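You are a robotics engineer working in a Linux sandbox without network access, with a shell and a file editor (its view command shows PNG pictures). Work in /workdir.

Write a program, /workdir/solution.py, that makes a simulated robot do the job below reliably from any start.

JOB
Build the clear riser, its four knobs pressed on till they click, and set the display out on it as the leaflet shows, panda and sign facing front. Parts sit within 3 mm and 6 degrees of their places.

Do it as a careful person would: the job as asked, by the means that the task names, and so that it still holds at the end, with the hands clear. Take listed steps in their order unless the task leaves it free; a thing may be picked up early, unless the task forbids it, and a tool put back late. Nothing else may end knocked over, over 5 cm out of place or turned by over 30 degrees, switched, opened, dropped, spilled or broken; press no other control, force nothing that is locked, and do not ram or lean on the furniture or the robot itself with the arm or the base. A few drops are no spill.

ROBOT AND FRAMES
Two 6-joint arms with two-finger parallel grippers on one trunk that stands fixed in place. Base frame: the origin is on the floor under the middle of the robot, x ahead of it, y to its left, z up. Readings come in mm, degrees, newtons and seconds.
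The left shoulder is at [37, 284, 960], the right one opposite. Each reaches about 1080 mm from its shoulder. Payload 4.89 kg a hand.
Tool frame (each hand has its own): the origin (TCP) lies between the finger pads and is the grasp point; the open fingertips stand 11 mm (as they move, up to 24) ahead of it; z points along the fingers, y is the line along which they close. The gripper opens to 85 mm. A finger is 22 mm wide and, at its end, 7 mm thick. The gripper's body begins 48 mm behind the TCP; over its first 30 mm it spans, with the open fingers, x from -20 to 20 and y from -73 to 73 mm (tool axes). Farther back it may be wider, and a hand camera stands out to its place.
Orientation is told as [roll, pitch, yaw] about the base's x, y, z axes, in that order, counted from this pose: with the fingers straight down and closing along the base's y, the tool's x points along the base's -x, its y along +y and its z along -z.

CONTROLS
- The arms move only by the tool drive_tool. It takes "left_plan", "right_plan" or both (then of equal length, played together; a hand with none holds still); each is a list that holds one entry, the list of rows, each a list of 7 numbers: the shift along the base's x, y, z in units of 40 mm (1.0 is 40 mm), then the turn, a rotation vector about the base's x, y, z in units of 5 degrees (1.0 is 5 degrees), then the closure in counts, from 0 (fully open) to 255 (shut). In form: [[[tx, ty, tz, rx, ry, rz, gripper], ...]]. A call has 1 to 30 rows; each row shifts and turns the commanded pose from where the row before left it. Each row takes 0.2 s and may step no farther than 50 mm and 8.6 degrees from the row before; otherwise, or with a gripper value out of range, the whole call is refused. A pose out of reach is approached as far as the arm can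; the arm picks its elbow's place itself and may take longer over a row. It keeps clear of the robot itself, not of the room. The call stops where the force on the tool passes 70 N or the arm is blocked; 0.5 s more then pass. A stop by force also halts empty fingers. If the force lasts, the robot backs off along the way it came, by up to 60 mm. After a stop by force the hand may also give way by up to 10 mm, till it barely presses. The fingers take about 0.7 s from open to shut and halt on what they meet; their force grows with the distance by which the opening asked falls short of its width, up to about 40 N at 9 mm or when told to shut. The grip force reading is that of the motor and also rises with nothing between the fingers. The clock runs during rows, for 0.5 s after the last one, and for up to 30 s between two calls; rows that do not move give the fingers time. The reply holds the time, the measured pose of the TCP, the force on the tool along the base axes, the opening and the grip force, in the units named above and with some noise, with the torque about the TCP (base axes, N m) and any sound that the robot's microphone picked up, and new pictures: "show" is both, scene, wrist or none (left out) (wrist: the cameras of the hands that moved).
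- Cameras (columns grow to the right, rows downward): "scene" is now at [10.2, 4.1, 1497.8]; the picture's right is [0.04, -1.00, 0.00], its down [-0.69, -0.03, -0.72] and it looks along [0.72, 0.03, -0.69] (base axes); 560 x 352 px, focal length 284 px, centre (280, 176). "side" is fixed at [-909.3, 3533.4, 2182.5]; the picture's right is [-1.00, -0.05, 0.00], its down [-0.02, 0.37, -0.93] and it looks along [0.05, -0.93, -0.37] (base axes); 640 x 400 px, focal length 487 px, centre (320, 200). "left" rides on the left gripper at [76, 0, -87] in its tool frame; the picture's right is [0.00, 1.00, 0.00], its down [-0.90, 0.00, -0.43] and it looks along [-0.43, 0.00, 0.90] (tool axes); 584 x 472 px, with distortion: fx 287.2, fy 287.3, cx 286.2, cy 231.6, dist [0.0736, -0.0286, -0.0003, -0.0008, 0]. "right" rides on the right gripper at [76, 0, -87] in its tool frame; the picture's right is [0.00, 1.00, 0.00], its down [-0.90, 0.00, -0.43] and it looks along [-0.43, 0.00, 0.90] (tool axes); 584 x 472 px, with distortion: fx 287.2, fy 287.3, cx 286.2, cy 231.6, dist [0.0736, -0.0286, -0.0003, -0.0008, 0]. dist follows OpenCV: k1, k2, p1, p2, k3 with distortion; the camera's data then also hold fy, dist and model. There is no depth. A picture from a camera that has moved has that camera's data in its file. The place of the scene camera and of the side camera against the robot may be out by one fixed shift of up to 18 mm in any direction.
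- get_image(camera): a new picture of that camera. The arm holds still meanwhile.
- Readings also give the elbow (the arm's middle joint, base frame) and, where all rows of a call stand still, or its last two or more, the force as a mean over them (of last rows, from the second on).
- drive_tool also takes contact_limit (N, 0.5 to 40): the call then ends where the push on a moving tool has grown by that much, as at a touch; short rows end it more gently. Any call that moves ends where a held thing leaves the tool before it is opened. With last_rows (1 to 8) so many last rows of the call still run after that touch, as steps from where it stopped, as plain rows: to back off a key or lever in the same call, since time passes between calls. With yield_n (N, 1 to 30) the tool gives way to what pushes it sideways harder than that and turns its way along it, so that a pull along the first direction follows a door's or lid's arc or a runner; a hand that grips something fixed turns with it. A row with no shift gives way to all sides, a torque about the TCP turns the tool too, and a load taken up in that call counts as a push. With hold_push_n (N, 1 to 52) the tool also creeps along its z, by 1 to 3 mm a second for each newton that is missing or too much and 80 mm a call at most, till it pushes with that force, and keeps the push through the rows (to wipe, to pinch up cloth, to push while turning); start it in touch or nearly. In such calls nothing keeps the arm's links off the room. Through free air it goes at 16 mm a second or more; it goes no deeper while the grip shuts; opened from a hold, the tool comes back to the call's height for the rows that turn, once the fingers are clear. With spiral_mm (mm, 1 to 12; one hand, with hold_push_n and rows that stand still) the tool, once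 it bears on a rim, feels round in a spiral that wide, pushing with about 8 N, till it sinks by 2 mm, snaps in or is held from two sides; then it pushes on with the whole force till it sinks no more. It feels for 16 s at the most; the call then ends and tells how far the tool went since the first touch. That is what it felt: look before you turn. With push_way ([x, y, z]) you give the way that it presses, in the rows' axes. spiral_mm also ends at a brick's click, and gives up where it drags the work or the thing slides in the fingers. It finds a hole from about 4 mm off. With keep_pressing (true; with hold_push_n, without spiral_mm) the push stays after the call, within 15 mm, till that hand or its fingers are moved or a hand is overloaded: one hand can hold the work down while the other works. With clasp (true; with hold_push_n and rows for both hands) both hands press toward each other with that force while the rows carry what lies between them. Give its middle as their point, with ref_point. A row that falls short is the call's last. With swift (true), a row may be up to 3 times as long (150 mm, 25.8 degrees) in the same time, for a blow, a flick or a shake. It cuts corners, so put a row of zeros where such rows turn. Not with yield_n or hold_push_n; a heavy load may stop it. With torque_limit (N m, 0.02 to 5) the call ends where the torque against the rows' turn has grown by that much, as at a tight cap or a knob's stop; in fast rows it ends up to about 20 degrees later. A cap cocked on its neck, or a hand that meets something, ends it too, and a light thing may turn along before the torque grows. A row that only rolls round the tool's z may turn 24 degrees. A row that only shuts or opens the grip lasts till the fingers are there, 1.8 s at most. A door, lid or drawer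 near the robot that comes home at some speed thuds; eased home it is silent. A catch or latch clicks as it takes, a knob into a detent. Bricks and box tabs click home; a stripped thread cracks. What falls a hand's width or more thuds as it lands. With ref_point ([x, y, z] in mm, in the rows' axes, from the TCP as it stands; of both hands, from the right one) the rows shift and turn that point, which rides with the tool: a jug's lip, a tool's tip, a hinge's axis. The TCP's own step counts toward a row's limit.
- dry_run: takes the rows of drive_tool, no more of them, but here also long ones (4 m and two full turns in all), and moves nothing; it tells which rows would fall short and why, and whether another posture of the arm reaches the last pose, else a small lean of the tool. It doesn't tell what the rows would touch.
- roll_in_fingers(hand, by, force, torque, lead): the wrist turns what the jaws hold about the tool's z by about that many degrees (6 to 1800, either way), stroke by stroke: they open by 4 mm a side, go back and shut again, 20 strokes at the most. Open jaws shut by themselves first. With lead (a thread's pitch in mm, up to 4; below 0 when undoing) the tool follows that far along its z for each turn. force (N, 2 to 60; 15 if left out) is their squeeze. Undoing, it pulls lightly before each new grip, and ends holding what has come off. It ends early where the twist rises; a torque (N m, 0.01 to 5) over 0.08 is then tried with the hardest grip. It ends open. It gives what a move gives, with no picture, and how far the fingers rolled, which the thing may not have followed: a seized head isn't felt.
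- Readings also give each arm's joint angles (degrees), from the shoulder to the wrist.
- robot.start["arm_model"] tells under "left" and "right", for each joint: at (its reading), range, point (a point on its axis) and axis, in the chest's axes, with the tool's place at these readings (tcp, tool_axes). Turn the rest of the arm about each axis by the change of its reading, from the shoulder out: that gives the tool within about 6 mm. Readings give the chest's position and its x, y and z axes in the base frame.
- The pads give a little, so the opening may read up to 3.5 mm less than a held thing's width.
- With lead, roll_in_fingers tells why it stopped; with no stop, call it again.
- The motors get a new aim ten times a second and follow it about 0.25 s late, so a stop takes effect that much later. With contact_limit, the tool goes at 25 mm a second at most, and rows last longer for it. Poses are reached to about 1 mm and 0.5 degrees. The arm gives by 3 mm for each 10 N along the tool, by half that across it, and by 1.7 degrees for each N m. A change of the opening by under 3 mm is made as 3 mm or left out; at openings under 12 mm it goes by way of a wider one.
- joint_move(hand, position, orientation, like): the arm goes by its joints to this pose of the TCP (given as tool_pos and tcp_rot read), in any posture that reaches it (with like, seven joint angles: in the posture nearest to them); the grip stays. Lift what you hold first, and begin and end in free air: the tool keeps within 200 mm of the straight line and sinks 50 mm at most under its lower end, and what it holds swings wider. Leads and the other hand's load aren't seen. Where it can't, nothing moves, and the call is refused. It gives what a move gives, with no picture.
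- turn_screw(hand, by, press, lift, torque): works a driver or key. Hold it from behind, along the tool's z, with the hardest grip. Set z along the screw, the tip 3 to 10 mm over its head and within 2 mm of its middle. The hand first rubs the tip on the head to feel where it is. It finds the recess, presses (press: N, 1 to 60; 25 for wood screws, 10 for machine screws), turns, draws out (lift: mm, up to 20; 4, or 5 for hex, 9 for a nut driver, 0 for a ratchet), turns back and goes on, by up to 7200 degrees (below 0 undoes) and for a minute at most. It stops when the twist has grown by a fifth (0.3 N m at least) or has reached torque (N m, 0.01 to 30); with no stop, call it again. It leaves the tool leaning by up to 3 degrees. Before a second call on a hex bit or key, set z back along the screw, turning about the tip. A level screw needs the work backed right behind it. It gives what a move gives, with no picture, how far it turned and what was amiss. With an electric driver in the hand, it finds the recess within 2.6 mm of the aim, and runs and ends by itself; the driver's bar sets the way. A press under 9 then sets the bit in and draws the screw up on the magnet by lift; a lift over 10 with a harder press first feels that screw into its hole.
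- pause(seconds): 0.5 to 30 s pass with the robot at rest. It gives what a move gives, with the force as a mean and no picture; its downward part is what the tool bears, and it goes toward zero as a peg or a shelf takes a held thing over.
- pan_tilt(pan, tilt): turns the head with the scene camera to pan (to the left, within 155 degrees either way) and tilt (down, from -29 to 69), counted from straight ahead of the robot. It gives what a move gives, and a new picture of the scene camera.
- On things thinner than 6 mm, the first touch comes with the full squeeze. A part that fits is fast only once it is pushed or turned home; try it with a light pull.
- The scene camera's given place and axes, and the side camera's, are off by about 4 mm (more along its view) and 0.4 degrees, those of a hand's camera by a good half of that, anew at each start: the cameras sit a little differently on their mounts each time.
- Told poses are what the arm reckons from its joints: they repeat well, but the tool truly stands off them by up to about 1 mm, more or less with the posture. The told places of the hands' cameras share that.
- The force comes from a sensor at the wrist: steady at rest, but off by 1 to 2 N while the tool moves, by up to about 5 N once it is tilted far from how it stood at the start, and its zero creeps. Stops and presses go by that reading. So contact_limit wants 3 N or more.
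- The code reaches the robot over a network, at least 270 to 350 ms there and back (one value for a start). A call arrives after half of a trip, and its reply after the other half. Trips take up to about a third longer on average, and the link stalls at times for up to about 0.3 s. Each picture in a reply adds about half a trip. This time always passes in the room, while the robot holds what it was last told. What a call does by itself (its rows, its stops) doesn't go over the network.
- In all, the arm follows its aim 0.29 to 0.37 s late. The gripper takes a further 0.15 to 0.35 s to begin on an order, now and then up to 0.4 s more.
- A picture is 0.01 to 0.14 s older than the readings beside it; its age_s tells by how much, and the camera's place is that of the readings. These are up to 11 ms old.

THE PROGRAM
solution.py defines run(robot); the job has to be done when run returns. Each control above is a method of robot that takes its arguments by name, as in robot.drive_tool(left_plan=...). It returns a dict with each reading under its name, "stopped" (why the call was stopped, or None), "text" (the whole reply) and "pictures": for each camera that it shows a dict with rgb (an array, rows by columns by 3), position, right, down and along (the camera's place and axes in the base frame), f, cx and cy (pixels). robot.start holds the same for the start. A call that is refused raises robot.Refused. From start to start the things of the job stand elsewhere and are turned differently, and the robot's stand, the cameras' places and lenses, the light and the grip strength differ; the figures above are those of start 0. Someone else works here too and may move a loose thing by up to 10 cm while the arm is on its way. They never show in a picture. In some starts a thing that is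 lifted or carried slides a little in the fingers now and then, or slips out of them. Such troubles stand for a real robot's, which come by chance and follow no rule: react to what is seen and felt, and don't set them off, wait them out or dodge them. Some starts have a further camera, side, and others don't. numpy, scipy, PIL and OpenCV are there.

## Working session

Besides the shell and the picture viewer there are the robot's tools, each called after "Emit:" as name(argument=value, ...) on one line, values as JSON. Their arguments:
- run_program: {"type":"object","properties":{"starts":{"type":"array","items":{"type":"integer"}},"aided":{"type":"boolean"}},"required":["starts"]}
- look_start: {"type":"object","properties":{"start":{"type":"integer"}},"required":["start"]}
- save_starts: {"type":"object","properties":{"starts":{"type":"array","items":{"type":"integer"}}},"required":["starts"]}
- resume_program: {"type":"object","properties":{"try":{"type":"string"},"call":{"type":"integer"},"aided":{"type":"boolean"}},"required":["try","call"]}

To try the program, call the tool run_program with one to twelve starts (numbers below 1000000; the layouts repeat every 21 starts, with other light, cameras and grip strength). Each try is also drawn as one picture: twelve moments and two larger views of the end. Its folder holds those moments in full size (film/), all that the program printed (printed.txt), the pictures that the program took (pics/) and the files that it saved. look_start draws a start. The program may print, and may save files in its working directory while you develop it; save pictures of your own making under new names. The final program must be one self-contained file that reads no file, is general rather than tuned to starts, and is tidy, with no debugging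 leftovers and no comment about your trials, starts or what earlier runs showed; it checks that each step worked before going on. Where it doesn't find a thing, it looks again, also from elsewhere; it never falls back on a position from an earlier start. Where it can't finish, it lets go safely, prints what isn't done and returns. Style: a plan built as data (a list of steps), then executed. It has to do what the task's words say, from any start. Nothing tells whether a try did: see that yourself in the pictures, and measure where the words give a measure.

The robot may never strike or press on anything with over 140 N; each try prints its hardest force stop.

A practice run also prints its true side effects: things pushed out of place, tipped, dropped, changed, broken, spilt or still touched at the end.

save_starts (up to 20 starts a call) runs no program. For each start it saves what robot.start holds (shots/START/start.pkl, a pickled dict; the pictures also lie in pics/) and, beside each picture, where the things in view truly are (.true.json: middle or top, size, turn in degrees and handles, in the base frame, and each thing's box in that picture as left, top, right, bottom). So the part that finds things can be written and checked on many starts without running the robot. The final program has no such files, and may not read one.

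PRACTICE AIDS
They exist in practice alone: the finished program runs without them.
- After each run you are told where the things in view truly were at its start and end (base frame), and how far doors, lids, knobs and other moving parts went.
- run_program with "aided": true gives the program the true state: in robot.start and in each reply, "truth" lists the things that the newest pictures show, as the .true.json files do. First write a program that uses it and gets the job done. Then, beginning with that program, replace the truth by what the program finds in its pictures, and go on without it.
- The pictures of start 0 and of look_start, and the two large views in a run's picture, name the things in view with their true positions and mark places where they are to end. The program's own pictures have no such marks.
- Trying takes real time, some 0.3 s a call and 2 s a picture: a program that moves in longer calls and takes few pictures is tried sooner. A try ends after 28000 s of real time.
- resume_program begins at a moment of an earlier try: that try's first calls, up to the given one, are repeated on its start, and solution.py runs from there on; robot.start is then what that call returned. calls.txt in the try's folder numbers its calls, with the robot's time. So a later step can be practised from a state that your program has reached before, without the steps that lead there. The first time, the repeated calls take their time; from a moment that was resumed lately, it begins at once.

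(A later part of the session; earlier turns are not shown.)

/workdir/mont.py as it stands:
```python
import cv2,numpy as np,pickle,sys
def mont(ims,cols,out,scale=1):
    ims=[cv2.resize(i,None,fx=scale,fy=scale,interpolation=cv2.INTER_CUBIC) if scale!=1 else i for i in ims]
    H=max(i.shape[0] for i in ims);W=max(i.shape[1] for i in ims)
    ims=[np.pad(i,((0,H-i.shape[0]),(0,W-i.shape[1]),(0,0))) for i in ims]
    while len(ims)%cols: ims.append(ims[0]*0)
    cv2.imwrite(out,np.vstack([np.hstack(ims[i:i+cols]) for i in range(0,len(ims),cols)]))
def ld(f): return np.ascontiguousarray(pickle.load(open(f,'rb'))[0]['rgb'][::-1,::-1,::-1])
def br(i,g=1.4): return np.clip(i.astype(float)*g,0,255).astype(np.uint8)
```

```bash
cd /workdir && cat src/g_job.py; cat dev.py build.sh ed.py lg.sh sh.py
```

```text
# ------------------------------------------------------------------------------------- the job

OVERVIEW = {1: [(620, 480, 0), (830, 420, -8), (700, 150, -3)],
            -1: [(720, -450, -3), (830, -200, -8), (620, -80, 0)]}
CALIBRATION = [(260, -70, 0), (185, -70, 8), (185, 20, -8), (260, 70, 0), (185, 110, 0),
               (200, 140, -12)]
SHALLOW = ["knob", "truffle", "dish", "deck"]
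RIMS = {"post": 13, "sign": 12, "deck": 15, "knob": 10.5,
        **{f"{colour} tin": 14 for colour in SOCKETS}}


class Failure(Exception):
    """The job cannot go on."""


class Job:
    """The robot's skills, and what it knows."""

    def __init__(self, robot):
        self.hands = {1: Hand(robot, "left", 1), -1: Hand(robot, "right", -1)}
        self.scene, self.move, self.goal = None, None, None

    # ---- moving about

    def travel(self, hand, goal, gap=25):
        """Bring the hand, with what it holds, over the goal and clear of everything."""
        body = np.vstack([gripper_skin(round(opening))
                          for opening in (hand.opening, 85.3 - 0.335 * hand.counts)])
        if hand.held:
            load = thing_skin(hand.held.shape)
            body = np.vstack([body, np.c_[apply(inverse(hand.grasp), load[:, :3]), load[:, 3]]])
        relief = Relief(self.scene.without(hand.held) if self.scene else [])
        path = relief.route(hand.side, hand.tool, goal, body, gap)
        hand.go(path if hand.held else path[:2] + path[3::2] + path[-1:], 28 if hand.held else 49)

    def park(self, hand):
        rest = tool_pose((540, 520 * hand.side, 1060), (0, 0, 0))
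        if length(place_of(hand.tool) - place_of(rest)) > 10:
            self.travel(hand, rest)

    def use(self, side):
        """The hand of this side, once the other one is out of its way."""
        self.park(self.hands[-side])
        return self.hands[side]

    def view_from(self, hand, pose):
        self.travel(hand, pose)
        hand.aim_fingers(85)
        return hand.look()

    def overview(self, side):
        hand = self.use(side)
        return [self.view_from(hand, tool_pose((x, y, 1080), (0, pitch, 0)))
                for x, y, pitch in OVERVIEW[side]]

    # ---- finding things

    def survey(self):
        views = []
        for side, hand in self.hands.items():
            views += self.overview(side)
            hand.lens.grey = balance(views[-3:])
        scene = self.scene = Scene(table_outline(views))
        self.first_views = views
        for kind in INVENTORY:
            thing = Thing(kind, frame(), lost=True)
            scene.things.append(thing)
            scene.discover(thing, views)
        for thing in scene.things:
            if thing.lost:
                self.search(thing)
        rack, holder = scene.one("rack"), scene.one("sign in holder")
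        scene.things += [Thing("post", rack.pose @ level(x, y, 5), rack) for x, y in RACK_HOLES]
        front = 0 if holder.pose[0, 1] > 0 else 180
        scene.things.append(Thing("sign", holder.pose @ level(0, 0, 6, front), holder))

    def search(self, thing):
        """Look for a lost thing: first around where it was, then all over the table."""
        rests = RESTS if thing.kind in TUMBLERS else ["upright"]
        last = thing.centre * (1, 1, 0) + TABLE * Z
        if self.scene.inland(last) > -50:
            hand = self.use(1 if last[1] > 0 else -1)
            views = [self.view_from(hand, vantage(last, 330, (0, -5, yaw))) for yaw in (-50, 50)]
            if self.scene.discover(thing, views, rests, within=200):
                return
        if not self.scene.discover(thing, self.overview(1) + self.overview(-1), rests):
            raise Setback(f"the {thing.kind} is not to be seen")

    def see(self, thing, view):
        """Update the pose of a thing that should be in the view."""
        if thing.on and thing.on.kind in ("rack", "sign in holder"):
            thing = thing.on
        if not self.scene.confirm(thing, [view]):
            thing.lost = True
            raise Setback(f"the {thing.kind} is not where it was")

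    def calibrate(self):
        deck, views = self.scene.one("deck"), []
        for side in (-1, 1):
            hand = self.use(side)
            target = deck.centre * (1, 1, 0) + TABLE * Z + 30 * side * Y
            for distance, yaw, pitch in CALIBRATION:
                pose = vantage(target, distance, (0, pitch, -side * yaw))
                views.append(self.view_from(hand, pose))
                self.see(deck, views[-1])
        if calibrate(deck, views, self.scene.without(deck)) > 0.5:
            raise Setback("the pictures of the deck disagree")
        for view in self.first_views:
            view.correct()
        for thing in self.scene.without(deck):
            if thing.on is None:
                self.scene.confirm(thing, self.first_views)

    # ---- taking, carrying and setting down

    def plan(self, thing, goal):
        others = self.scene.without(thing)
        before = Relief(others if thing.kind == "plinth" else others + [thing])
        return choose_move(thing, goal, before, Relief(others))

    def take(self, thing, move):
        hand = self.use(move.side)
        hand.aim_fingers(move.opening)
        planned = thing.pose
        self.travel(hand, planned @ move.grasp)
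        self.see(thing, hand.look())
        if length(place_of(thing.pose) - place_of(planned)) > 12 \
                or angle_between(thing.pose, planned) > 12:
            raise Setback(f"the {thing.kind} has moved")
        grip = thing.pose @ move.grasp
        hand.go([within_reach(hand.side, raised(grip, hand.tool[2, 3] - grip[2, 3]))])
        if hand.lower(grip, 0, limit=6) > 2.5:
            raise Setback(f"the fingers met something above the {thing.kind}")
        hand.move_fingers(move.handle.width - move.handle.squeeze)
        if abs(hand.opening - move.handle.width) > 3.5:
            hand.move_fingers(move.opening)
            raise Setback(f"the fingers did not close on the {thing.kind} as they should")
        hand.look()
        miss = inverse(grip) @ hand.tool
        hand.held, hand.grasp = thing, move.grasp @ frame(place_of(miss) * (1, 0, 1))
        if thing.kind == "sign" and thing.on:
            thing.on.kind = thing.on.kind.replace("sign in ", "")
        thing.on = None
        return hand

    def see_held(self, hand, view):
        """Find how the thing has slid in the fingers."""
        thing, others = hand.held, self.scene.without(hand.held)
        closing = hand.tool[:3, 1]
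        axes = frame(place_of(hand.tool), np.c_[np.cross(closing, Z), closing, Z])
        gripped, fits = thing.pose, []
        for drop in range(0, 1 if thing.kind in SHALLOW else 33, 4):
            thing.pose = raised(gripped, -drop)
            count, share = refine([thing], [view], others, [1, 1, 4, 0, 3, 0], axes=axes)
            fits.append((share + 0.1 * (drop == 0), thing.pose))
        self.debug = [round(float(f[0]), 2) for f in fits]
        thing.pose = max(fits, key=lambda fit: fit[0])[1]
        hand.grasp = inverse(thing.pose) @ hand.tool

    def release(self, hand, base):
        thing, hand.held = hand.held, None
        thing.on = base
        hand.move_fingers(hand.opening + 7.5)
        self.travel(hand, hand.tool)

    def set_down(self, hand, base, place):
        """Bring the held thing to a place, given in the base's frame or without one."""
        thing = hand.held
        rim = RIMS.get(thing.kind, 0) if base else 0

        def goal():
            return base.pose @ place if base else place

        self.travel(hand, goal() @ hand.grasp, 18 if thing.kind in SHALLOW else 38)
        view = hand.look()
        if base:
            self.see(base, view)
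        self.see_held(hand, view)
        seat = goal() @ hand.grasp
        hand.go([raised(seat, max(hand.tool[2, 3] - seat[2, 3], rim + 8))])
        short = hand.lower(raised(seat, -2), rim + 7) - 2
        if rim and short > 3:
            hand.press(10, spiral_mm=5)
            short = hand.tool[2, 3] - seat[2, 3]
        if thing.kind == "knob" and base:
            hand.press(30, 2)
        elif short > 4:
            raise Setback(f"the {thing.kind} does not go down into its place")
        self.release(hand, base)
        thing.pose, thing.rest = goal(), "upright"
        if thing.kind == "sign":
            view = self.view_from(hand, vantage(thing.centre, 200, (0, -15, yaw_of(thing.pose) + 90)))
        else:
            view = hand.look()
        if base:
            self.see(base, view)
        self.see(thing, view)

    def transfer(self, thing, base, place, reserved=()):
        """Move the thing to its place if that can be done at once, else to a spot on the way."""
        hand = next((hand for hand in self.hands.values() if hand.held is thing), None)
        if hand is None:
            move = self.plan(thing, base.pose @ place)
            if move is None:
                base, (move, place) = None, self.relay(thing, base.pose @ place)
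            self.goal = base, place @ move.spin
            hand = self.take(thing, move)
        self.set_down(hand, *self.goal)

    def relay(self, thing, goal, reserved=()):
        """A move to a free spot, from which the thing can be brought to the goal if one is set."""
        near = thing.centre if goal is None else place_of(goal)
        for spot in islice(self.scene.free_spots(thing, near, reserved), 12):
            pose = level(*spot, -90)
            move = self.plan(thing, pose)
            if move and (goal is None or self.plan(replace(thing, pose=pose), goal)):
                return move, pose
        raise Failure(f"no way to take the {thing.kind}")

    # ---- making room

    def slide(self, thing, goals, costs):
        """Drag the thing over the table to the cheapest goal, or clear one thing from its way."""
        share = np.linspace(0, 1, 25)
        index, bulge_x, bulge_y = grid(range(len(goals)), (0, -40, 40), (0, -50, 50, -100, 100))
        places = np.linspace(place_of(thing.pose), place_of(goals[index]), 25, axis=1)
        places += np.c_[bulge_x, bulge_y, 0 * index][:, None] * np.sin(np.pi * share)[:, None]
        yaws = yaw_of(thing.pose) + np.outer(wrap(yaw_of(goals[index]) - yaw_of(thing.pose)), share)
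        paths = frame(places) @ about(Z, yaws)
        others, blocked = self.scene.in_the_way(thing, paths[:, 2:], 7)
        movable = np.array([other.kind in PORTABLE and other.on is None for other in others])
        cost = costs[index] + np.hypot(bulge_x, bulge_y) / 60 + blocked @ np.where(movable, 3, 100)
        cost += 0.7 * self.scene.in_the_way(thing, paths[:, -1:], 25)[1].sum(1)
        best = cost.argmin()
        path, blockers = paths[best], list(compress(others, blocked[best] & movable))
        if (blocked[best] & ~movable).any():
            raise Failure(f"there is no room to slide the {thing.kind}")
        if blockers:
            move, place = self.relay(blockers[0], None, [Thing(thing.kind, p) for p in path[::3]])
            self.set_down(self.take(blockers[0], move), None, place @ move.spin)
            return
        move = self.plan(thing, path[-1])
        if move is None:
            raise Failure(f"no way to take the {thing.kind}")
        hand = self.take(thing, move)
        drift = place_of(thing.pose) - place_of(path[0])
        hand.go(frame(np.outer(1 - share, drift))[1:] @ path[1:] @ hand.grasp, 12)
        self.release(hand, None)
        thing.pose = level(*thing.pose[:2, 3], TABLE, yaw_of(thing.pose))
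        self.see(thing, self.view_from(hand, raised(hand.tool, 70)))

    def park_deck(self):
        deck = self.scene.one("deck")
        while True:
            yaw = -90 if deck.pose[0, 1] > 0 else 90
            spare = self.scene.inland(place_of(deck.pose) * X) - (30 if yaw < 0 else 42)
            if abs(spare) < 6 and abs(yaw_of(deck.pose) - yaw) < 2.5:
                return
            sideways = np.arange(-60, 61, 20)
            self.slide(deck, level(deck.pose[0, 3] - spare, deck.pose[1, 3] + sideways, TABLE, yaw),
                       abs(sideways) / 40)

    def draw_plinth(self):
        plinth, deck = self.scene.one("plinth"), self.scene.one("deck")
        x = deck.pose[0, 3] + (182 if deck.pose[0, 1] > 0 else 165)
        ys = np.arange(-60, 141, 10)
        while True:
            self.slide(plinth, level(x, ys, TABLE, -90), ((ys - 55) / 55) ** 2)
            if abs(plinth.pose[0, 3] - x) < 10 and abs(yaw_of(plinth.pose) + 90) < 5:
                return

    # ---- the display

    def seated(self, thing, base, place):
        miss = inverse(base.pose @ place) @ thing.pose
        repeat = thing.shape.repeat
        turn = abs((yaw_of(miss) + repeat / 2) % repeat - repeat / 2) if repeat > 15 else 0
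        return thing.on is base and length(place_of(miss)) < 2 and max(turn, tilt_of(miss)) < 4

    def put(self, kind, base, place):
        base, place = self.scene.one(base), level(*place)
        while not any(self.seated(thing, base, place) for thing in self.scene.all(kind)):
            free = [thing for thing in self.scene.all(kind) if not thing.placed]
            thing = min(free, key=lambda thing: length(thing.centre - place_of(base.pose @ place)))
            self.transfer(thing, base, place)
        for thing in self.scene.all(kind):
            thing.placed |= self.seated(thing, base, place)

    def finish(self):
        for hand in self.hands.values():
            self.park(hand)

    def attempt(self, step):
        for _ in range(8):
            try:
                for thing in self.scene.things if self.scene else []:
                    if thing.lost:
                        self.search(thing)
                return step.action(self, *step.details)
            except Setback as setback:
                print(f"{step.title}: {setback}; trying again")
        raise Failure("too many attempts")


@dataclass(frozen=True)
class Step:
    title: str
    action: object
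    details: tuple = ()


def put(title, kind, base, at, height):
    return Step(title, Job.put, (kind, base, (*at, height)))


PLAN = [
    Step("find the parts", Job.survey),
    Step("calibrate the hand cameras", Job.calibrate),
    Step("slide the deck to the table's edge", Job.park_deck),
    Step("draw the plinth within reach", Job.draw_plinth),
    *[put(f"stand post {n} in the plinth", "post", "plinth", at, 7)
      for n, at in enumerate(POST_HOLES, 1)],
    put("stand the sign in its slot", "sign", "plinth", SLOT, PLINTH_TOP),
    *[put(f"set the {colour} tin in its socket", f"{colour} tin", "plinth", at, 6)
      for colour, at in SOCKETS.items()],
    put("lay the deck on the posts", "deck", "plinth", (0, 35.5), 7 + SHOULDER),
    *[put(f"press on knob {n}", "knob", "plinth", at, 7 + SHOULDER + DECK_TOP)
      for n, at in enumerate(POST_HOLES, 1)],
    *[put(f"set the {kind} on its mark", kind, "deck", MARKS[kind], DECK_TOP)
      for kind in ("green tub", "red tub", "dish", "panda")],
    *[put(f"lay truffle {n} in the dish", "truffle", "dish", (0, y), DISH_FLOOR)
      for n, y in enumerate((29, 0, -29), 1)],
    Step("move the hands clear", Job.finish),
]


def run(robot):
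    job = Job(robot)
    for index, step in enumerate(PLAN):
        try:
            job.attempt(step)
        except Failure as failure:
            print(f"Stopped: {failure}. Not done:", "; ".join(step.title for step in PLAN[index:]))
            return
    print("The riser is built and the display is set out.")


# ======================= development hook (not part of the final program)
import pickle as _pk, time as _time, traceback as _tb, builtins as _bi, os as _os
np.set_printoptions(precision=1, suppress=True, linewidth=220)
_LOG = open('log.txt', 'w'); _S = dict(n=0, t=0, pic=0, job=None, truth=[], hist=[])
def _log(*a): _bi.print('%6.1f' % _S['t'], *a, file=_LOG, flush=True)
def print(*a): _log('PRINT', *a); _S['hist'].append(' '.join(map(str, a))[:110])
_NAMES = {'sign in holder': 'sign', 'holder': 'rest', 'rack': 'block'}
def _err(thing):
    c = [o for o in _S['truth'] if _NAMES.get(thing.kind, thing.kind).split()[-1] in o['name']]
    if thing.kind != 'rack': c = [o for o in c if 'block' not in o['name'] and ('rest' not in o['name']) == (thing.kind != 'holder')]
    if not c: return 'no truth'
    m = apply(thing.pose, [thing.shape.middle if thing.kind != 'sign in holder' else (0, 0, 36)])[0]
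    o = min(c, key=lambda o: length(o['centre'] - m)); r = thing.shape.repeat
    return 'err %s yaw %.1f tilt %.1f/%s' % (m - o['centre'], ((yaw_of(thing.pose) - o['yaw'] + r / 2) % r - r / 2) * (r > 15), tilt_of(thing.pose), o.get('tilt'))
class _Spy:
    def __init__(s, r): s.r = r; s.start = r.start
    def __getattr__(s, name):
        def call(**kw):
            _S['n'] += 1
            if _S['n'] > 900: raise RuntimeError('call budget')
            rep = getattr(s.r, name)(**kw)
            _S['t'] = rep.get('t', _S['t'])
            if name == 'get_image': _S['truth'] = rep.get('truth') or []
            elif name == 'drive_tool':
                h = 'left' if 'left_plan' in kw else 'right'; rows = np.array(kw[h + '_plan'][0])
                extra = [l for l in rep['text'].split('\n') if not l.startswith(('t:', 'left', 'right', 'chest', 'head'))]
                _log('  #%d' % _S['n'], h[0], len(rows), 'd', rows[:, :3].sum(0) * 40, 'g', int(rows[0, 6]), {k: v for k, v in kw.items() if 'plan' not in k and k != 'push_way'} or '',
                     '->', rep[h + '_tool_pos'], 'F', rep[h + '_contact_force'], 'w', rep[h + '_grip_width'], rep[h + '_grasp_force'], ' | '.join(extra).replace('the force on the tool changed by as much as was asked; the commanded pose now lies on the row\'s line, as far along as the tool got', 'TOUCH').replace(' (left hand)', '').replace(' (right hand)', '')[:300])
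            return rep
        return call
def _wrap(cls, name, after=None, before=None):
    f = getattr(cls, name)
    def g(*a, **k):
        t0 = _time.process_time()
        if before: before(*a, **k)
        r = f(*a, **k)
        if after: after(r, _time.process_time() - t0, *a, **k)
        return r
    setattr(cls, name, g)
def _state():
    j = _S['job']
    return [(t.kind, t.pose, j.scene.things.index(t.on) if t.on else None, t.rest, t.lost, t.placed) for t in j.scene.things] if j.scene else []
def _looked(v, dt, hand):
    import sys
    _S['pic'] += 1; j = _S['job']; fr = sys._getframe(2); tag = fr.f_code.co_name
    if tag == 'view_from': tag = fr.f_back.f_code.co_name.strip('<>')
    name = 'p%03d_%s_%s' % (_S['pic'], tag, hand.name[0]); _log('  look', name)
    p = dict(v.picture); p['rgb'] = cv2.imencode('.png', p['rgb'])[1]
    _pk.dump(dict(picture=p, tool=hand.tool, opening=hand.opening, error=hand.lens.error, grey=hand.lens.grey, truth=_S['truth'], things=_state(), step=_S.get('step'), call=_S['n'],
                  sides=j.scene.sides if j.scene else None, held=j.scene.things.index(hand.held) if hand.held else None, grasp=hand.grasp), open(name + '.pkl', 'wb'))
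_wrap(Hand, 'look', _looked)
_wrap(Matcher, 'likeness', lambda r, dt, m, *a: _S.update(like=r))
_wrap(Scene, 'sharpen', lambda r, dt, *a: _S.update(n_edges=r))
_wrap(Scene, 'confirm', lambda r, dt, s, t, v: _log('  confirm', t.kind, r, 'n %d share %.2f like %.2f %s' % s.debug, place_of(t.pose), '%.1f' % yaw_of(t.pose), _err(t), '%.1fs' % dt))
_wrap(Scene, 'discover', lambda r, dt, s, t, *a, **k: _log('  discover', t.kind, r, t.rest, 'like %.2f' % _S.get('like', 0), place_of(t.pose), '%.1f' % yaw_of(t.pose), _err(t) if len(a) > 1 else '', '%.1fs' % dt))
_wrap(Job, 'see_held', lambda r, dt, j, h, v: _log('  held after', _err(h.held), 'change', place_of(h.held.pose) - place_of(_S['p0']), '%.1f deg' % angle_between(h.held.pose, _S['p0']), j.debug),
      lambda j, h, v: (_S.update(p0=h.held.pose), _log('  held before', h.held.kind, _err(h.held))))
def _planned(m, dt, j, t, goal):
    f = lambda T: 'lean %.0f roll %.0f spare %.0f' % (tilt_of(T @ DOWN), posture(m.side, T)[1], posture(m.side, T)[0])
    _log('  plan', t.kind, place_of(t.pose), '->', place_of(goal), '%s c%.1f w%.0f o%.0f | %s | %s' % ('LR'[m.side < 0], m.cost, m.handle.width, m.opening, f(t.pose @ m.grasp), f(goal @ m.spin @ m.grasp)) if m else None, '%.1fs' % dt)
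_wrap(Job, 'plan', _planned)
_wrap(Job, 'attempt', None, lambda j, s: (_S.update(job=j, step=s.title), _log('STEP', s.title, 'call', _S['n'])))
_calibrate = calibrate
def calibrate(*a):
    r = _calibrate(*a); _log('  calibrated %.2f' % r, [np.round(h.lens.error, 2).tolist() for h in _S['job'].hands.values()]); return r
_run = run
def run(robot):
    try: _run(_Spy(robot))
    except Exception: _log(_tb.format_exc()); _bi.print(_tb.format_exc()[-900:])
    _log('END cpu %.0f' % _time.process_time(), 'calls', _S['n'], 'pics', _S['pic'])
    _pk.dump(_state(), open('end.pkl', 'wb')); _bi.print(len(_S['hist']) - 1, 'setbacks;', _S['hist'][-1:])
#!/bin/bash
# build.sh [dev]: join src/*.py into solution.py
cd /workdir
python - "$@" <<'PY'
import glob,sys
s='\n'.join(open(f).read() for f in sorted(glob.glob('src/[a-z]_*.py')))
for a in sys.argv[1:]: s+=open(a+'.py').read()
open('solution.py','w').write(s); compile(s,'solution.py','exec'); print(s.count('\n'),'lines')
PY
def sub(f,a,b):
    f=[p for p in __import__('glob').glob('/workdir/src/%s_*.py'%f)][0] if len(f)==1 else f
    s=open(f).read(); assert s.count(a)==1,(f,s.count(a),a); open(f,'w').write(s.replace(a,b))
def between(f,a,z,b):
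    """replace from a up to (not including) z"""
    f=[p for p in __import__('glob').glob('/workdir/src/%s_*.py'%f)][0] if len(f)==1 else f
    s=open(f).read(); assert s.count(a)==1,(f,s.count(a),a); i=s.index(a); j=s.index(z,i+1) if z else len(s); open(f,'w').write(s[:i]+b+s[j:])
#!/bin/bash
# lg.sh run 'from regex' nlines [all]
f=/workdir/runs/$1/log.txt
if [ -z "$4" ]; then sed -n "/$2/,\$p" $f | grep -v '  #' | head -$3 | cut -c1-190; else sed -n "/$2/,\$p" $f | head -$3 | cut -c1-230; fi | sed 's/  */ /g; s/^ //'
from tv import *
a=sys.argv[1:]; marks='-n' not in a; a=[x for x in a if x!='-n']
S=shots(a[0],*map(int,a[1:])); sheet(S,min(len(S),3 if len(S)!=4 else 2),marks=marks)
```

```bash
cd /workdir && cat tv.py fit.py t7.py; ls runs; nproc
```

```text
"""offline helpers"""
import glob,pickle,time,sys
for _f in sorted(glob.glob('/workdir/src/[a-z]_*.py')): exec(compile(open(_f).read(),_f,'exec'))
from mont import mont,br
np.set_printoptions(precision=1,suppress=True,linewidth=190)
def toolof(r,h): return frame(r[h+'_tool_pos'],Rotation.from_euler('xyz',r[h+'_tcp_rot'],degrees=True).as_matrix()@np.diag([-1.,1,-1]))
def load(f,h,lens):
    p,T,r=pickle.load(open(f,'rb'))
    if h+'_tool_pos' in r: v=View(p,lens,toolof(r,h),r[h+'_grip_width'])
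    else:
        v=View(p,lens,None,85); v.tool=v.told@inverse(frame((76,0,-87),np.array([[0,1,0],[-.903,0,-.4295],[-.4295,0,.903]]).T))
    v.truth=T or []; v.hand=h; v.name=f; return v
def survey_views(d,pat='s[012]'):
    L={'left':Lens(),'right':Lens()}; V=[]
    for h in L:
        vs=[load(f,h,L[h]) for f in sorted(glob.glob(f'{d}/{pat}{h[0]}.pkl'))]; L[h].grey=balance(vs); V+=vs
    return V,L
def draw(v,things,g=1.3,k=1,hid=False):
    im=br(v.picture['rgb'][...,::-1],g).copy()
    if hid: m=v.hidden(); im[m&~(cv2.erode(m.astype(np.uint8),np.ones((3,3)))>0)]=(255,0,255)
    if k!=1: im=cv2.resize(im,None,fx=k,fy=k,interpolation=cv2.INTER_CUBIC)
    for t in things:
        P=contour(v,[t])[0]
        for u in ((v.project(P)+.5)*k-.5).round().astype(int):
            if 0<=u[0]<im.shape[1] and 0<=u[1]<im.shape[0]: im[u[1],u[0]]=(255,255,0)
    return im[::-1,::-1].copy()
def crop(v,t,size=200,g=1.4,things=None,kmax=5):
    uv=v.project(apply(t.pose,t.shape.points)); m=(uv.max(0)+uv.min(0))/2; k=min(kmax,(size-10)/(np.ptp(uv,axis=0).max()+10)); c=size/2
    im=br(cv2.warpAffine(v.picture['rgb'][...,::-1],np.array([[-k,0,c+k*m[0]],[0,-k,c+k*m[1]]]),(size,size),flags=cv2.INTER_CUBIC),g).copy()
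    for o in things or [t]:
        P=contour(v,[o])[0]
        for p in (c-k*(v.project(P)-m)).round().astype(int):
            if 0<=p.min() and p.max()<size: im[p[1],p[0]]=(255,255,0)
    return im
DIRS=sorted(glob.glob('/workdir/runs/005_start*')+glob.glob('/workdir/runs/007_start*'),key=lambda d:int(d.split('start')[1])%21)
class Shot:
    def __init__(s,f):
        d=pickle.load(open(f,'rb')); s.__dict__.update(d); s.name=f
        d['picture']['rgb']=cv2.imdecode(d['picture']['rgb'],1)
        s.view=View(d['picture'],Lens(d['error'],d['grey']),d['tool'],d['opening'])
        s.scene=Scene(np.eye(3)[:,:2]); s.scene.sides=d['sides']
        T=[Thing(k,p,None,r,l,pl) for k,p,o,r,l,pl in d['things']]
        for t,e in zip(T,d['things']): t.on=T[e[2]] if e[2] is not None else None
        s.scene.things=s.things=T; s.held=T[d['held']] if d['held'] is not None else None
def shots(run,*nums): return [Shot(glob.glob(f'/workdir/runs/{run}/p{n:03d}_*.pkl')[0]) for n in nums]
def sheet(S,cols=3,out='v/a.png',k=1,marks=True,g=1.3):
    ims=[]
    for s in S:
        im=draw(s.view,[t for t in s.things if not t.lost] if marks else [],g=g,k=k); cv2.putText(im,s.name.split('runs/')[1][:-4],(4,14),0,.45,(0,255,255)); ims.append(im)
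    mont(ims,cols,out)
from tv import *
from scipy.optimize import minimize
def strength(v,things,mask):
    P,A,Ln=contour(v,things); u=v.project(P); ok=~v.lookup(mask,u)
    u,A=u[ok],A[ok]
    f=lambda d:cv2.remap(v.rgb,*(u+d*A).astype(np.float32).T[:,:,None].copy(),cv2.INTER_CUBIC)[:,0]
    return np.sqrt(length(f(.7)-f(-.7))).mean() if len(u) else 0
def fit(kind,make,x0,steps,cases,move=(0,1,2)):
    """cases: (view,pose,mask); every case has own shift"""
    x0=np.array(x0,float); off=np.zeros((len(cases),6))
    def sc(x,i,o): 
        v,p,m=cases[i]; return strength(v,[Thing(kind,nudged(p,o))],m)
    x=x0.copy()
    for it,s in enumerate((1,1,.5,.5,.25,.25)):
        SHAPES[kind]=make(x)
        for i in range(len(cases)):
            for a in move:
                c=[off[i]+np.eye(6)[a]*d*s for d in (0,-.5,.5,-1,1)]; off[i]=max(c,key=lambda o:sc(x,i,o))
        for j in range(len(x)):
            best=None
            for d in (0,-1,1,-2,2):
                y=x.copy(); y[j]+=d*s*steps[j]; SHAPES[kind]=make(y); q=sum(sc(y,i,off[i]) for i in range(len(cases)))
                if best is None or q>best[0]: best=q,y
            x=best[1]
        print(x.round(2).tolist(),round(best[0],2))
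    SHAPES[kind]=make(x); print(off[:,:3]); return x,off
from tv import *
W=pickle.load(open('worlds.pkl','rb'))
def desc(m,t,goal):
    if m is None: return 'NONE'
    a=t.pose@m.grasp; b=goal@m.spin@m.grasp
    f=lambda T:'lean %2.0f roll %4.0f spare %3.0f'%(tilt_of(T@DOWN),posture(m.side,T)[1],posture(m.side,T)[0])
    return '%s c%4.1f w%.0f o%.0f | %s | %s'%('LR'[m.side<0],m.cost,m.handle.width,m.opening-m.handle.width,f(a),f(b))
for L in map(int,sys.argv[1:]):
    tab,ks=W[L]; things=[Thing(k,p) for k,p in ks]
    g=lambda k:[t for t in things if t.kind==k]
    pl,deck=g('plinth')[0],g('deck')[0]
    y=float(np.clip(pl.pose[1,3],0,70))
    pl.pose=level(805,y,TABLE,-90); deck.pose=level(620,deck.pose[1,3],TABLE,-90)
    things+=[Thing('post',g('rack')[0].pose@level(x,0,5)) for x,_ in RACK_HOLES]
    h=g('sign in holder')[0]; h.kind='holder'; things.append(Thing('sign',h.pose@SIGN_IN_HOLDER))
    D=pl.pose@level(0,35.5,7+SHOULDER)
    steps=[(t,pl.pose@level(x,y,7)) for t,(x,y) in zip(g('post'),POST_HOLES)]+[(g('sign')[0],pl.pose@level(*SLOT,20))]
    steps+=[(g(c+' tin')[0],pl.pose@level(*at,6)) for c,at in SOCKETS.items()]+[(deck,D)]
    steps+=[(t,D@level(x,y,DECK_TOP)) for t,(x,y) in zip(g('knob'),DECK_HOLES)]
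    steps+=[(g(k)[0],D@level(*MARKS[k],DECK_TOP)) for k in ('green tub','red tub','dish','panda')]
    steps+=[(t,D@level(*MARKS['dish'],DECK_TOP)@level(0,y,3)) for t,y in zip(g('truffle'),(29,-29,0))]
    for t,goal in steps:
        t0=time.time(); before=Relief(things); t1=time.time()
        after=Relief([o for o in things if o is not t]+[Thing(t.kind,goal)])
        m=choose_move(t,goal,before,after)
        if len(sys.argv)==2 or m is None or m.cost>12: print(L,'%-10s'%t.kind,t.pose[:2,3].round(),desc(m,t,goal),'%.2f %.2f'%(t1-t0,time.time()-t1))
        t.pose=goal
print(len(gripper_skin(30)))
002_start0
003_start0
004_start0
005_start0
005_start13
005_start16
005_start18
005_start2
005_start9
006_start0
006_start1
006_start11
006_start12
006_start13
006_start4
006_start6
006_start8
007_start22
007_start24
007_start25
007_start26
007_start27
007_start28
007_start29
007_start31
007_start32
007_start33
007_start35
007_start36
008_start1
009_start0
009_start1
009_start4
010_start0
010_start1
010_start4
2
```

View /workdir/start0/pics/000_scene.png

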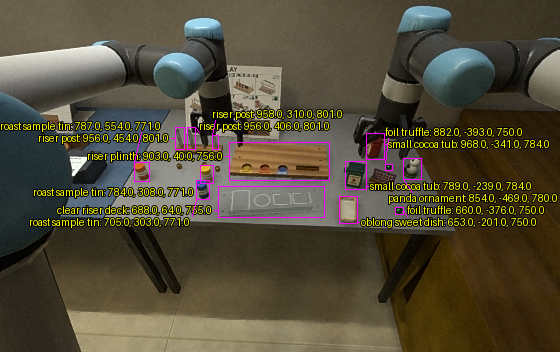

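```bash
cd /workdir && ./lg.sh 010_start0 'STEP draw' 150
```

```text
124.6 STEP draw the plinth within reach call 50
124.6 plan plinth [902.2 39.5 740. ] -> [796.2 50. 740. ] L c0.0 w36 o52 | lean 0 roll 15 spare 64 | lean 0 roll 17 spare 165 0.4s
130.8 look p022_take_l
130.8 confirm plinth True n 365 share 0.60 like 0.66 [365, 362] [901.9 40.4 740. ] -90.6 err [-1.1 0.4 0. ] yaw 0.4 tilt 0.0/0 0.2s
138.2 look p023_take_l
151.2 look p024_slide_l
151.2 confirm plinth True n 399 share 0.70 like 0.65 [399, 396] [796.3 53.3 740. ] -89.4 err [-1.7 0.3 0. ] yaw -0.4 tilt 0.0/0 0.2s
151.2 STEP stand post 1 in the plinth call 61
151.2 plan post [957.2 310.3 745. ] -> [868. 217.1 747. ] L c0.7 w15 o30 | lean 5 roll 45 spare 29 | lean 5 roll 36 spare 103 0.4s
156.6 look p025_take_l
156.6 confirm rack True n 283 share 0.76 like 0.93 [283, 283] [955.9 381.6 740. ] 90.9 no truth 0.2s
165.6 look p026_take_l
169.2 look p027_set_down_l
169.2 confirm plinth True n 75 share 0.95 like 1.00 [75, 75] [796.8 52.9 740. ] -89.1 err [-1.2 -0.1 0. ] yaw -0.1 tilt 0.0/0 0.2s
169.2 held before post err [-0.4 -0.8 -0.2] yaw -0.0 tilt 0.2/0
169.2 held after err [ 0.2 0.6 -1.8] yaw -0.0 tilt 0.6/0 change [-0.1 1. -1.5] 0.8 deg [0.9, 0.68, 0.68, 0.66, 0.45, 0.56, 0.56, 0.48, 0.51]
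181.3 look p028_set_down_l
181.3 confirm plinth True n 152 share 0.83 like 1.00 [152, 152] [797. 52.8 740. ] -89.1 err [-1. -0.2 0. ] yaw -0.1 tilt 0.0/0 0.2s
181.3 confirm post True n 96 share 0.79 like 0.44 [95, 96] [867.6 216.7 747. ] 75.9 err [-0.4 -0.3 0.6] yaw -0.0 tilt 0.0/0 0.1s
181.3 STEP stand post 2 in the plinth call 74
181.3 plan post [956.3 357.6 745. ] -> [ 873.2 -109. 747. ] L c3.5 w15 o30 | lean 20 roll 27 spare 90 | lean 20 roll 11 spare 29 0.5s
185.5 look p029_take_l
185.5 confirm rack True n 446 share 0.87 like 0.81 [446, 446] [955.1 382. 740. ] 90.2 no truth 0.2s
194.7 look p030_take_l
201.2 look p031_set_down_l
201.2 confirm plinth True n 62 share 0.87 like 0.83 [62, 62] [795.8 53.8 740. ] -89.3 err [-2.2 0.8 0. ] yaw -0.3 tilt 0.0/0 0.2s
201.2 held before post err [-0.7 -0.2 0.3] yaw -0.0 tilt 0.2/0
201.2 held after err [ 1.8 0.2 -1.1] yaw -0.0 tilt 0.9/0 change [ 1.5 0.6 -1.3] 1.1 deg [0.98, 0.6, 0.58, 0.51, 0.53, 0.58, 0.5, 0.54, 0.46]
216.4 look p032_set_down_l
216.4 confirm plinth True n 139 share 0.74 like 0.91 [139, 78] [795.5 53.3 740. ] -89.4 err [-2.5 0.3 0. ] yaw -0.4 tilt 0.0/0 0.2s
216.4 confirm post True n 105 share 0.73 like 0.51 [105, 105] [ 870.7 -109.1 747. ] 45.6 err [-1.3 -0.1 0.6] yaw -0.0 tilt 0.0/0 0.0s
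216.4 STEP stand post 3 in the plinth call 88
216.4 plan post [955. 406. 745.] -> [791.4 216.2 747. ] L c0.4 w15 o30 | lean 0 roll 38 spare 25 | lean 0 roll 36 spare 160 0.5s
222.5 look p033_take_l
222.5 confirm rack True n 239 share 0.86 like 0.97 [235, 239] [955.3 382.2 740. ] 90.2 no truth 0.2s
231.6 look p034_take_l
236.4 look p035_set_down_l
236.4 confirm plinth True n 186 share 0.64 like 0.77 [186, 180] [797.8 53.2 740. ] -89.2 err [-0.2 0.2 0. ] yaw -0.2 tilt 0.0/0 0.2s
236.4 held before post err [-0.4 -0.3 0.2] yaw -0.0 tilt 0.4/1
236.4 held after err [ 0.8 0.8 -2.5] yaw -0.0 tilt 1.2/1 change [ 0.5 0.6 -2.7] 0.8 deg [0.91, 0.87, 0.86, 0.53, 0.53, 0.56, 0.51, 0.52, 0.49]
248.5 look p036_set_down_l
248.5 confirm plinth True n 252 share 0.65 like 0.84 [249, 252] [797.4 53.3 740. ] -89.1 err [-0.6 0.3 0. ] yaw -0.1 tilt 0.0/0 0.2s
248.5 confirm post True n 94 share 0.85 like 0.23 [94, 93] [791.6 215.9 747. ] 75.9 err [-0.4 -0.1 0.6] yaw -0.0 tilt 0.0/0 0.1s
248.5 STEP stand post 4 in the plinth call 101
248.5 plan post [955. 454.2 745. ] -> [ 797.5 -109.7 747. ] L c0.7 w15 o30 | lean 5 roll -11 spare 47 | lean 5 roll -17 spare 34 0.6s
253.5 look p037_take_l
253.5 confirm rack True n 225 share 0.86 like 0.91 [225, 225] [955.2 382.5 740. ] 90.2 no truth 0.1s
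262.6 look p038_take_l
272.4 look p039_set_down_l
272.4 confirm plinth True n 108 share 0.45 like 0.76 [108, 107] [798. 53.5 740. ] -89.6 err [-0. 0.5 -0. ] yaw -0.6 tilt 0.0/0 0.2s
272.4 held before post err [-1. -0. 0.5] yaw -0.0 tilt 0.2/0
272.4 held after err [ 0.1 -0.6 -0.8] yaw -0.0 tilt 0.5/0 change [ 0.9 -0.4 -1.3] 0.3 deg [0.75, 0.4, 0.32, 0.4, 0.31, 0.34, 0.34, 0.34, 0.27]
284.5 look p040_set_down_l
284.5 confirm plinth True n 189 share 0.52 like 0.88 [189, 130] [796.8 53.8 740. ] -89.5 err [-1.2 0.8 -0. ] yaw -0.5 tilt 0.0/0 0.2s
284.5 confirm post True n 89 share 0.74 like 0.28 [89, 88] [ 795.4 -108.7 747. ] 45.5 err [-0.6 0.3 0.6] yaw 0.0 tilt 0.0/0 0.0s
284.5 STEP stand the sign in its slot call 115
284.5 plan sign [ 789.8 -346.2 746. ] -> [737.7 -56.7 760. ] R c0.9 w4 o19 | lean 0 roll -69 spare 192 | lean 0 roll -72 spare 154 0.2s
296.0 look p041_take_r
296.0 confirm sign in holder True n 232 share 0.60 like 0.65 [231, 232] [ 790.7 -345.9 740. ] 63.7 no truth 0.1s
304.1 look p042_take_r
310.1 look p043_set_down_r
310.1 confirm plinth True n 224 share 0.67 like 0.60 [224, 87] [797.9 53.4 740. ] -89.6 err [-0.1 0.4 -0. ] yaw -0.6 tilt 0.0/0 0.2s
310.1 held before sign err [-0.3 0.6 0.3] yaw 0.3 tilt 0.3/0
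310.1 held after err [-0.3 0.6 -1.5] yaw 0.3 tilt 0.2/0 change [ 0. -0.1 -1.8] 0.1 deg [1.1, 0.9, 0.91, 1.0, 0.0, 0.0, 0.0, 0.0, 0.0]
327.4 look p044_set_down_r
327.4 confirm plinth True n 359 share 0.76 like 0.84 [359, 349] [795.6 53.3 740. ] -89.1 err [-2.4 0.3 -0. ] yaw -0.1 tilt 0.0/0 0.2s
327.4 confirm sign True n 38 share 0.86 like 0.75 [38, 20] [737.4 -58.7 760. ] -82.7 no truth 0.1s
327.4 plan sign [737.4 -58.7 760. ] -> [737.3 -57.6 760. ] L c0.9 w4 o19 | lean 0 roll -57 spare 93 | lean 0 roll -63 spare 94 0.3s
339.9 look p045_take_l
339.9 confirm sign True n 25 share 0.64 like 0.00 [7, 25] [734.5 -56.4 760. ] -83.0 no truth 0.1s
348.1 look p046_take_l
350.8 look p047_set_down_l
350.8 confirm plinth True n 246 share 0.58 like 0.61 [246, 71] [794.4 54.1 740. ] -89.7 err [-0.6 1.1 -0. ] yaw 0.3 tilt 0.0/0 0.2s
350.8 held before sign no truth
350.8 held after no truth change [-0.1 -4.4 -2.6] 0.9 deg [1.01, 0.9, 0.85, 0.9, 0.87, 0.88, 0.9, 0.0, 0.0]
377.0 look p048_set_down_l
377.0 confirm plinth True n 375 share 0.76 like 0.78 [375, 372] [792.7 53. 740. ] -90.0 err [-1.3 -0. -0. ] yaw 0.0 tilt 0.0/0 0.2s
377.0 confirm sign True n 33 share 0.72 like 0.74 [30, 33] [734.7 -56.8 760. ] -87.1 no truth 0.0s
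377.0 STEP set the yellow tin in its socket call 146
377.0 plan yellow tin [783. 308.5 740. ] -> [732.7 178. 746. ] L c0.3 w36 o51 | lean 0 roll -2 spare 194 | lean 0 roll -6 spare 211 0.5s
382.5 look p049_take_l
382.5 confirm yellow tin True n 98 share 0.73 like 0.77 [98, 98] [783.2 308.6 740. ] 0.0 err [-0.8 0.6 -0.2] yaw -0.0 tilt 0.0/0 0.1s
393.3 look p050_take_l
397.6 look p051_set_down_l
397.6 confirm plinth True n 397 share 0.80 like 0.76 [397, 397] [793.4 53. 740. ] -89.9 err [-0.6 -0. -0. ] yaw 0.1 tilt 0.0/0 0.2s
397.6 held before yellow tin err [-1.3 0.4 -0.3] yaw -0.0 tilt 0.2/1
397.6 held after err [ 2.4 -0.6 -3.7] yaw -0.0 tilt 5.7/1 change [ 0.8 -0.2 -3.2] 5.7 deg [0.68, 0.47, 0.46, 0.41, 0.41, 0.42, 0.47, 0.47, 0.22]
413.9 look p052_set_down_l
413.9 confirm plinth True n 356 share 0.60 like 0.69 [352, 356] [793.7 52.9 740. ] -90.0 err [-0.3 -0.1 -0. ] yaw 0.0 tilt 0.0/0 0.2s
413.9 confirm yellow tin True n 60 share 0.76 like 0.87 [59, 60] [735.1 177.7 746. ] -15.0 err [-0.9 0.7 -0.3] yaw -0.0 tilt 0.0/0 0.0s
413.9 STEP set the orange tin in its socket call 160
413.9 plan orange tin [785.4 554.6 740. ] -> [733.7 107.9 746. ] L c0.3 w36 o51 | lean 0 roll -21 spare 188 | lean 0 roll -16 spare 183 0.5s
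419.1 look p053_take_l
419.1 confirm orange tin True n 108 share 0.60 like 0.66 [108, 108] [785.8 554.3 740. ] 0.0 err [-1.2 0.3 -0.2] yaw -0.0 tilt 0.0/0 0.1s
427.3 look p054_take_l
433.9 look p055_set_down_l
433.9 confirm plinth True n 594 share 0.72 like 0.71 [594, 593] [793.6 53.2 740. ] -89.9 err [-0.4 0.2 -0. ] yaw 0.1 tilt 0.0/0 0.2s
433.9 held before orange tin err [-0.9 0.4 0.2] yaw -0.0 tilt 0.3/1
433.9 held after err [-4.1 2.6 3.5] yaw -0.0 tilt 5.5/1 change [-0.5 0.7 3.5] 5.7 deg [0.67, 0.77, 0.64, 0.53, 0.53, 0.52, 0.58, 0.58, 0.38]
463.0 look p056_set_down_l
463.0 confirm plinth True n 405 share 0.48 like 0.66 [323, 405] [791.4 50.7 740. ] -89.0 err [-0.6 0.7 -0. ] yaw 0.0 tilt 0.0/0 0.2s
463.0 confirm orange tin True n 49 share 0.83 like 0.85 [49, 49] [729.4 104. 746. ] -29.0 err [-1.6 0. -0.3] yaw -0.0 tilt 0.0/0 0.0s
463.0 STEP set the blue tin in its socket call 174
463.0 plan blue tin [703.5 303.9 740. ] -> [731.7 34.6 746. ] L c0.3 w36 o51 | lean 0 roll -47 spare 273 | lean 0 roll -39 spare 151 0.4s
467.0 look p057_take_l
467.0 confirm blue tin True n 114 share 0.63 like 0.76 [113, 114] [704.2 303.8 740. ] 0.0 err [-0.8 0.8 -0.2] yaw -0.0 tilt 0.0/0 0.1s
475.2 look p058_take_l
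480.8 look p059_set_down_l
480.8 confirm plinth True n 299 share 0.53 like 0.69 [299, 117] [791.6 50.5 740. ] -89.2 err [-0.4 0.5 -0. ] yaw -0.2 tilt 0.0/0 0.2s
480.8 held before blue tin err [-0.8 -0.2 0.1] yaw -0.0 tilt 0.2/0
480.8 held after err [ 1.2 -3.2 -3.1] yaw -0.0 tilt 6.2/0 change [ 0.3 -0.2 -3. ] 6.2 deg [0.76, 0.68, 0.6, 0.26, 0.43, 0.47, 0.59, 0.44, 0.37]
494.9 look p060_set_down_l
494.9 confirm plinth True n 375 share 0.47 like 0.63 [375, 375] [791.6 51. 740. ] -89.2 err [-0.4 1. -0. ] yaw -0.2 tilt 0.0/0 0.3s
494.9 confirm blue tin True n 56 share 0.66 like 0.81 [55, 56] [732.9 34.9 746. ] -14.2 err [-1.1 0.9 -0.3] yaw 0.0 tilt 0.0/0 0.0s
494.9 STEP lay the deck on the posts call 187
494.9 plan deck [631.2 65.5 740. ] -> [827.1 51.5 845. ] L c2.3 w4 o19 | lean 10 roll -64 spare 276 | lean 10 roll 104 spare 29 0.3s
499.5 look p061_take_l
499.5 confirm deck True n 250 share 1.00 like 0.92 [250, 250] [631.2 65.2 740. ] 90.3 err [-0.8 0.2 0. ] yaw 0.3 tilt 0.0/0 0.1s
507.2 look p062_take_l
516.5 look p063_set_down_l
516.5 confirm plinth False n 215 share 0.42 like 0.00 [215, 99] [791.6 51. 740. ] -89.2 err [-0.4 1. -0. ] yaw -0.2 tilt 0.0/0 0.2s
516.5 PRINT lay the deck on the posts: the plinth is not where it was; trying again
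523.2 look p064_search_l
529.2 look p065_search_l
529.2 discover plinth True upright like 0.43 [795.9 52.5 740. ] -90.9 err [3.9 2.5 0. ] yaw -1.9 tilt 0.0/0 0.4s
533.6 look p066_set_down_l
533.6 confirm plinth False n 126 share 0.23 like 0.45 [126, 95] [795.9 52.5 740. ] -90.9 err [3.9 2.5 0. ] yaw -1.9 tilt 0.0/0 0.2s
533.6 PRINT lay the deck on the posts: the plinth is not where it was; trying again
540.0 look p067_search_l
545.2 look p068_search_l
545.2 discover plinth True upright like 0.49 [795.8 47.9 740. ] -90.9 err [ 3.8 -2.1 0. ] yaw -1.9 tilt 0.0/0 0.4s
549.4 look p069_set_down_l
549.4 confirm plinth False n 145 share 0.26 like 0.42 [145, 83] [795.8 47.9 740. ] -90.9 err [ 3.8 -2.1 0. ] yaw -1.9 tilt 0.0/0 0.2s
549.4 PRINT lay the deck on the posts: the plinth is not where it was; trying again
555.9 look p070_search_l
561.1 look p071_search_l
561.1 discover plinth True upright like 0.51 [796.6 49.8 740. ] -90.9 err [ 4.6 -0.2 0. ] yaw -1.9 tilt 0.0/0 0.4s
565.6 look p072_set_down_l
565.6 confirm plinth False n 148 share 0.26 like 0.45 [148, 81] [796.6 49.8 740. ] -90.9 err [ 4.6 -0.2 0. ] yaw -1.9 tilt 0.0/0 0.2s
565.6 PRINT lay the deck on the posts: the plinth is not where it was; trying again
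572.2 look p073_search_l
577.5 look p074_search_l
577.5 discover plinth True upright like 0.49 [795.1 49.2 740. ] -90.2 err [ 3.1 -0.8 -0. ] yaw -1.2 tilt 0.0/0 0.4s
582.1 look p075_set_down_l
582.1 confirm plinth True n 290 share 0.52 like 0.54 [290, 89] [792. 49.4 740. ] -89.3 err [-0. -0.6 -0. ] yaw -0.3 tilt 0.0/0 0.2s
582.1 held before deck err [ 27. -89.6 100.4] yaw 121.8 tilt 0.3/24
582.1 held after err [ 27.4 -89.7 101.6] yaw 121.8 tilt 2.9/24 change [ 0.4 -0.8 1.2] 2.7 deg [0.16]
593.0 look p076_set_down_l
593.0 confirm plinth True n 289 share 0.36 like 0.50 [289, 115] [792.3 49.5 740. ] -89.1 err [ 0.3 -0.5 -0. ] yaw -0.1 tilt 0.0/0 0.3s
593.0 confirm deck False n 20 share 0.08 like 0.00 [11, 20] [827.8 50.1 845. ] -89.1 err [ 23.8 -88.9 60. ] yaw 122.9 tilt 0.0/24 0.1s
```

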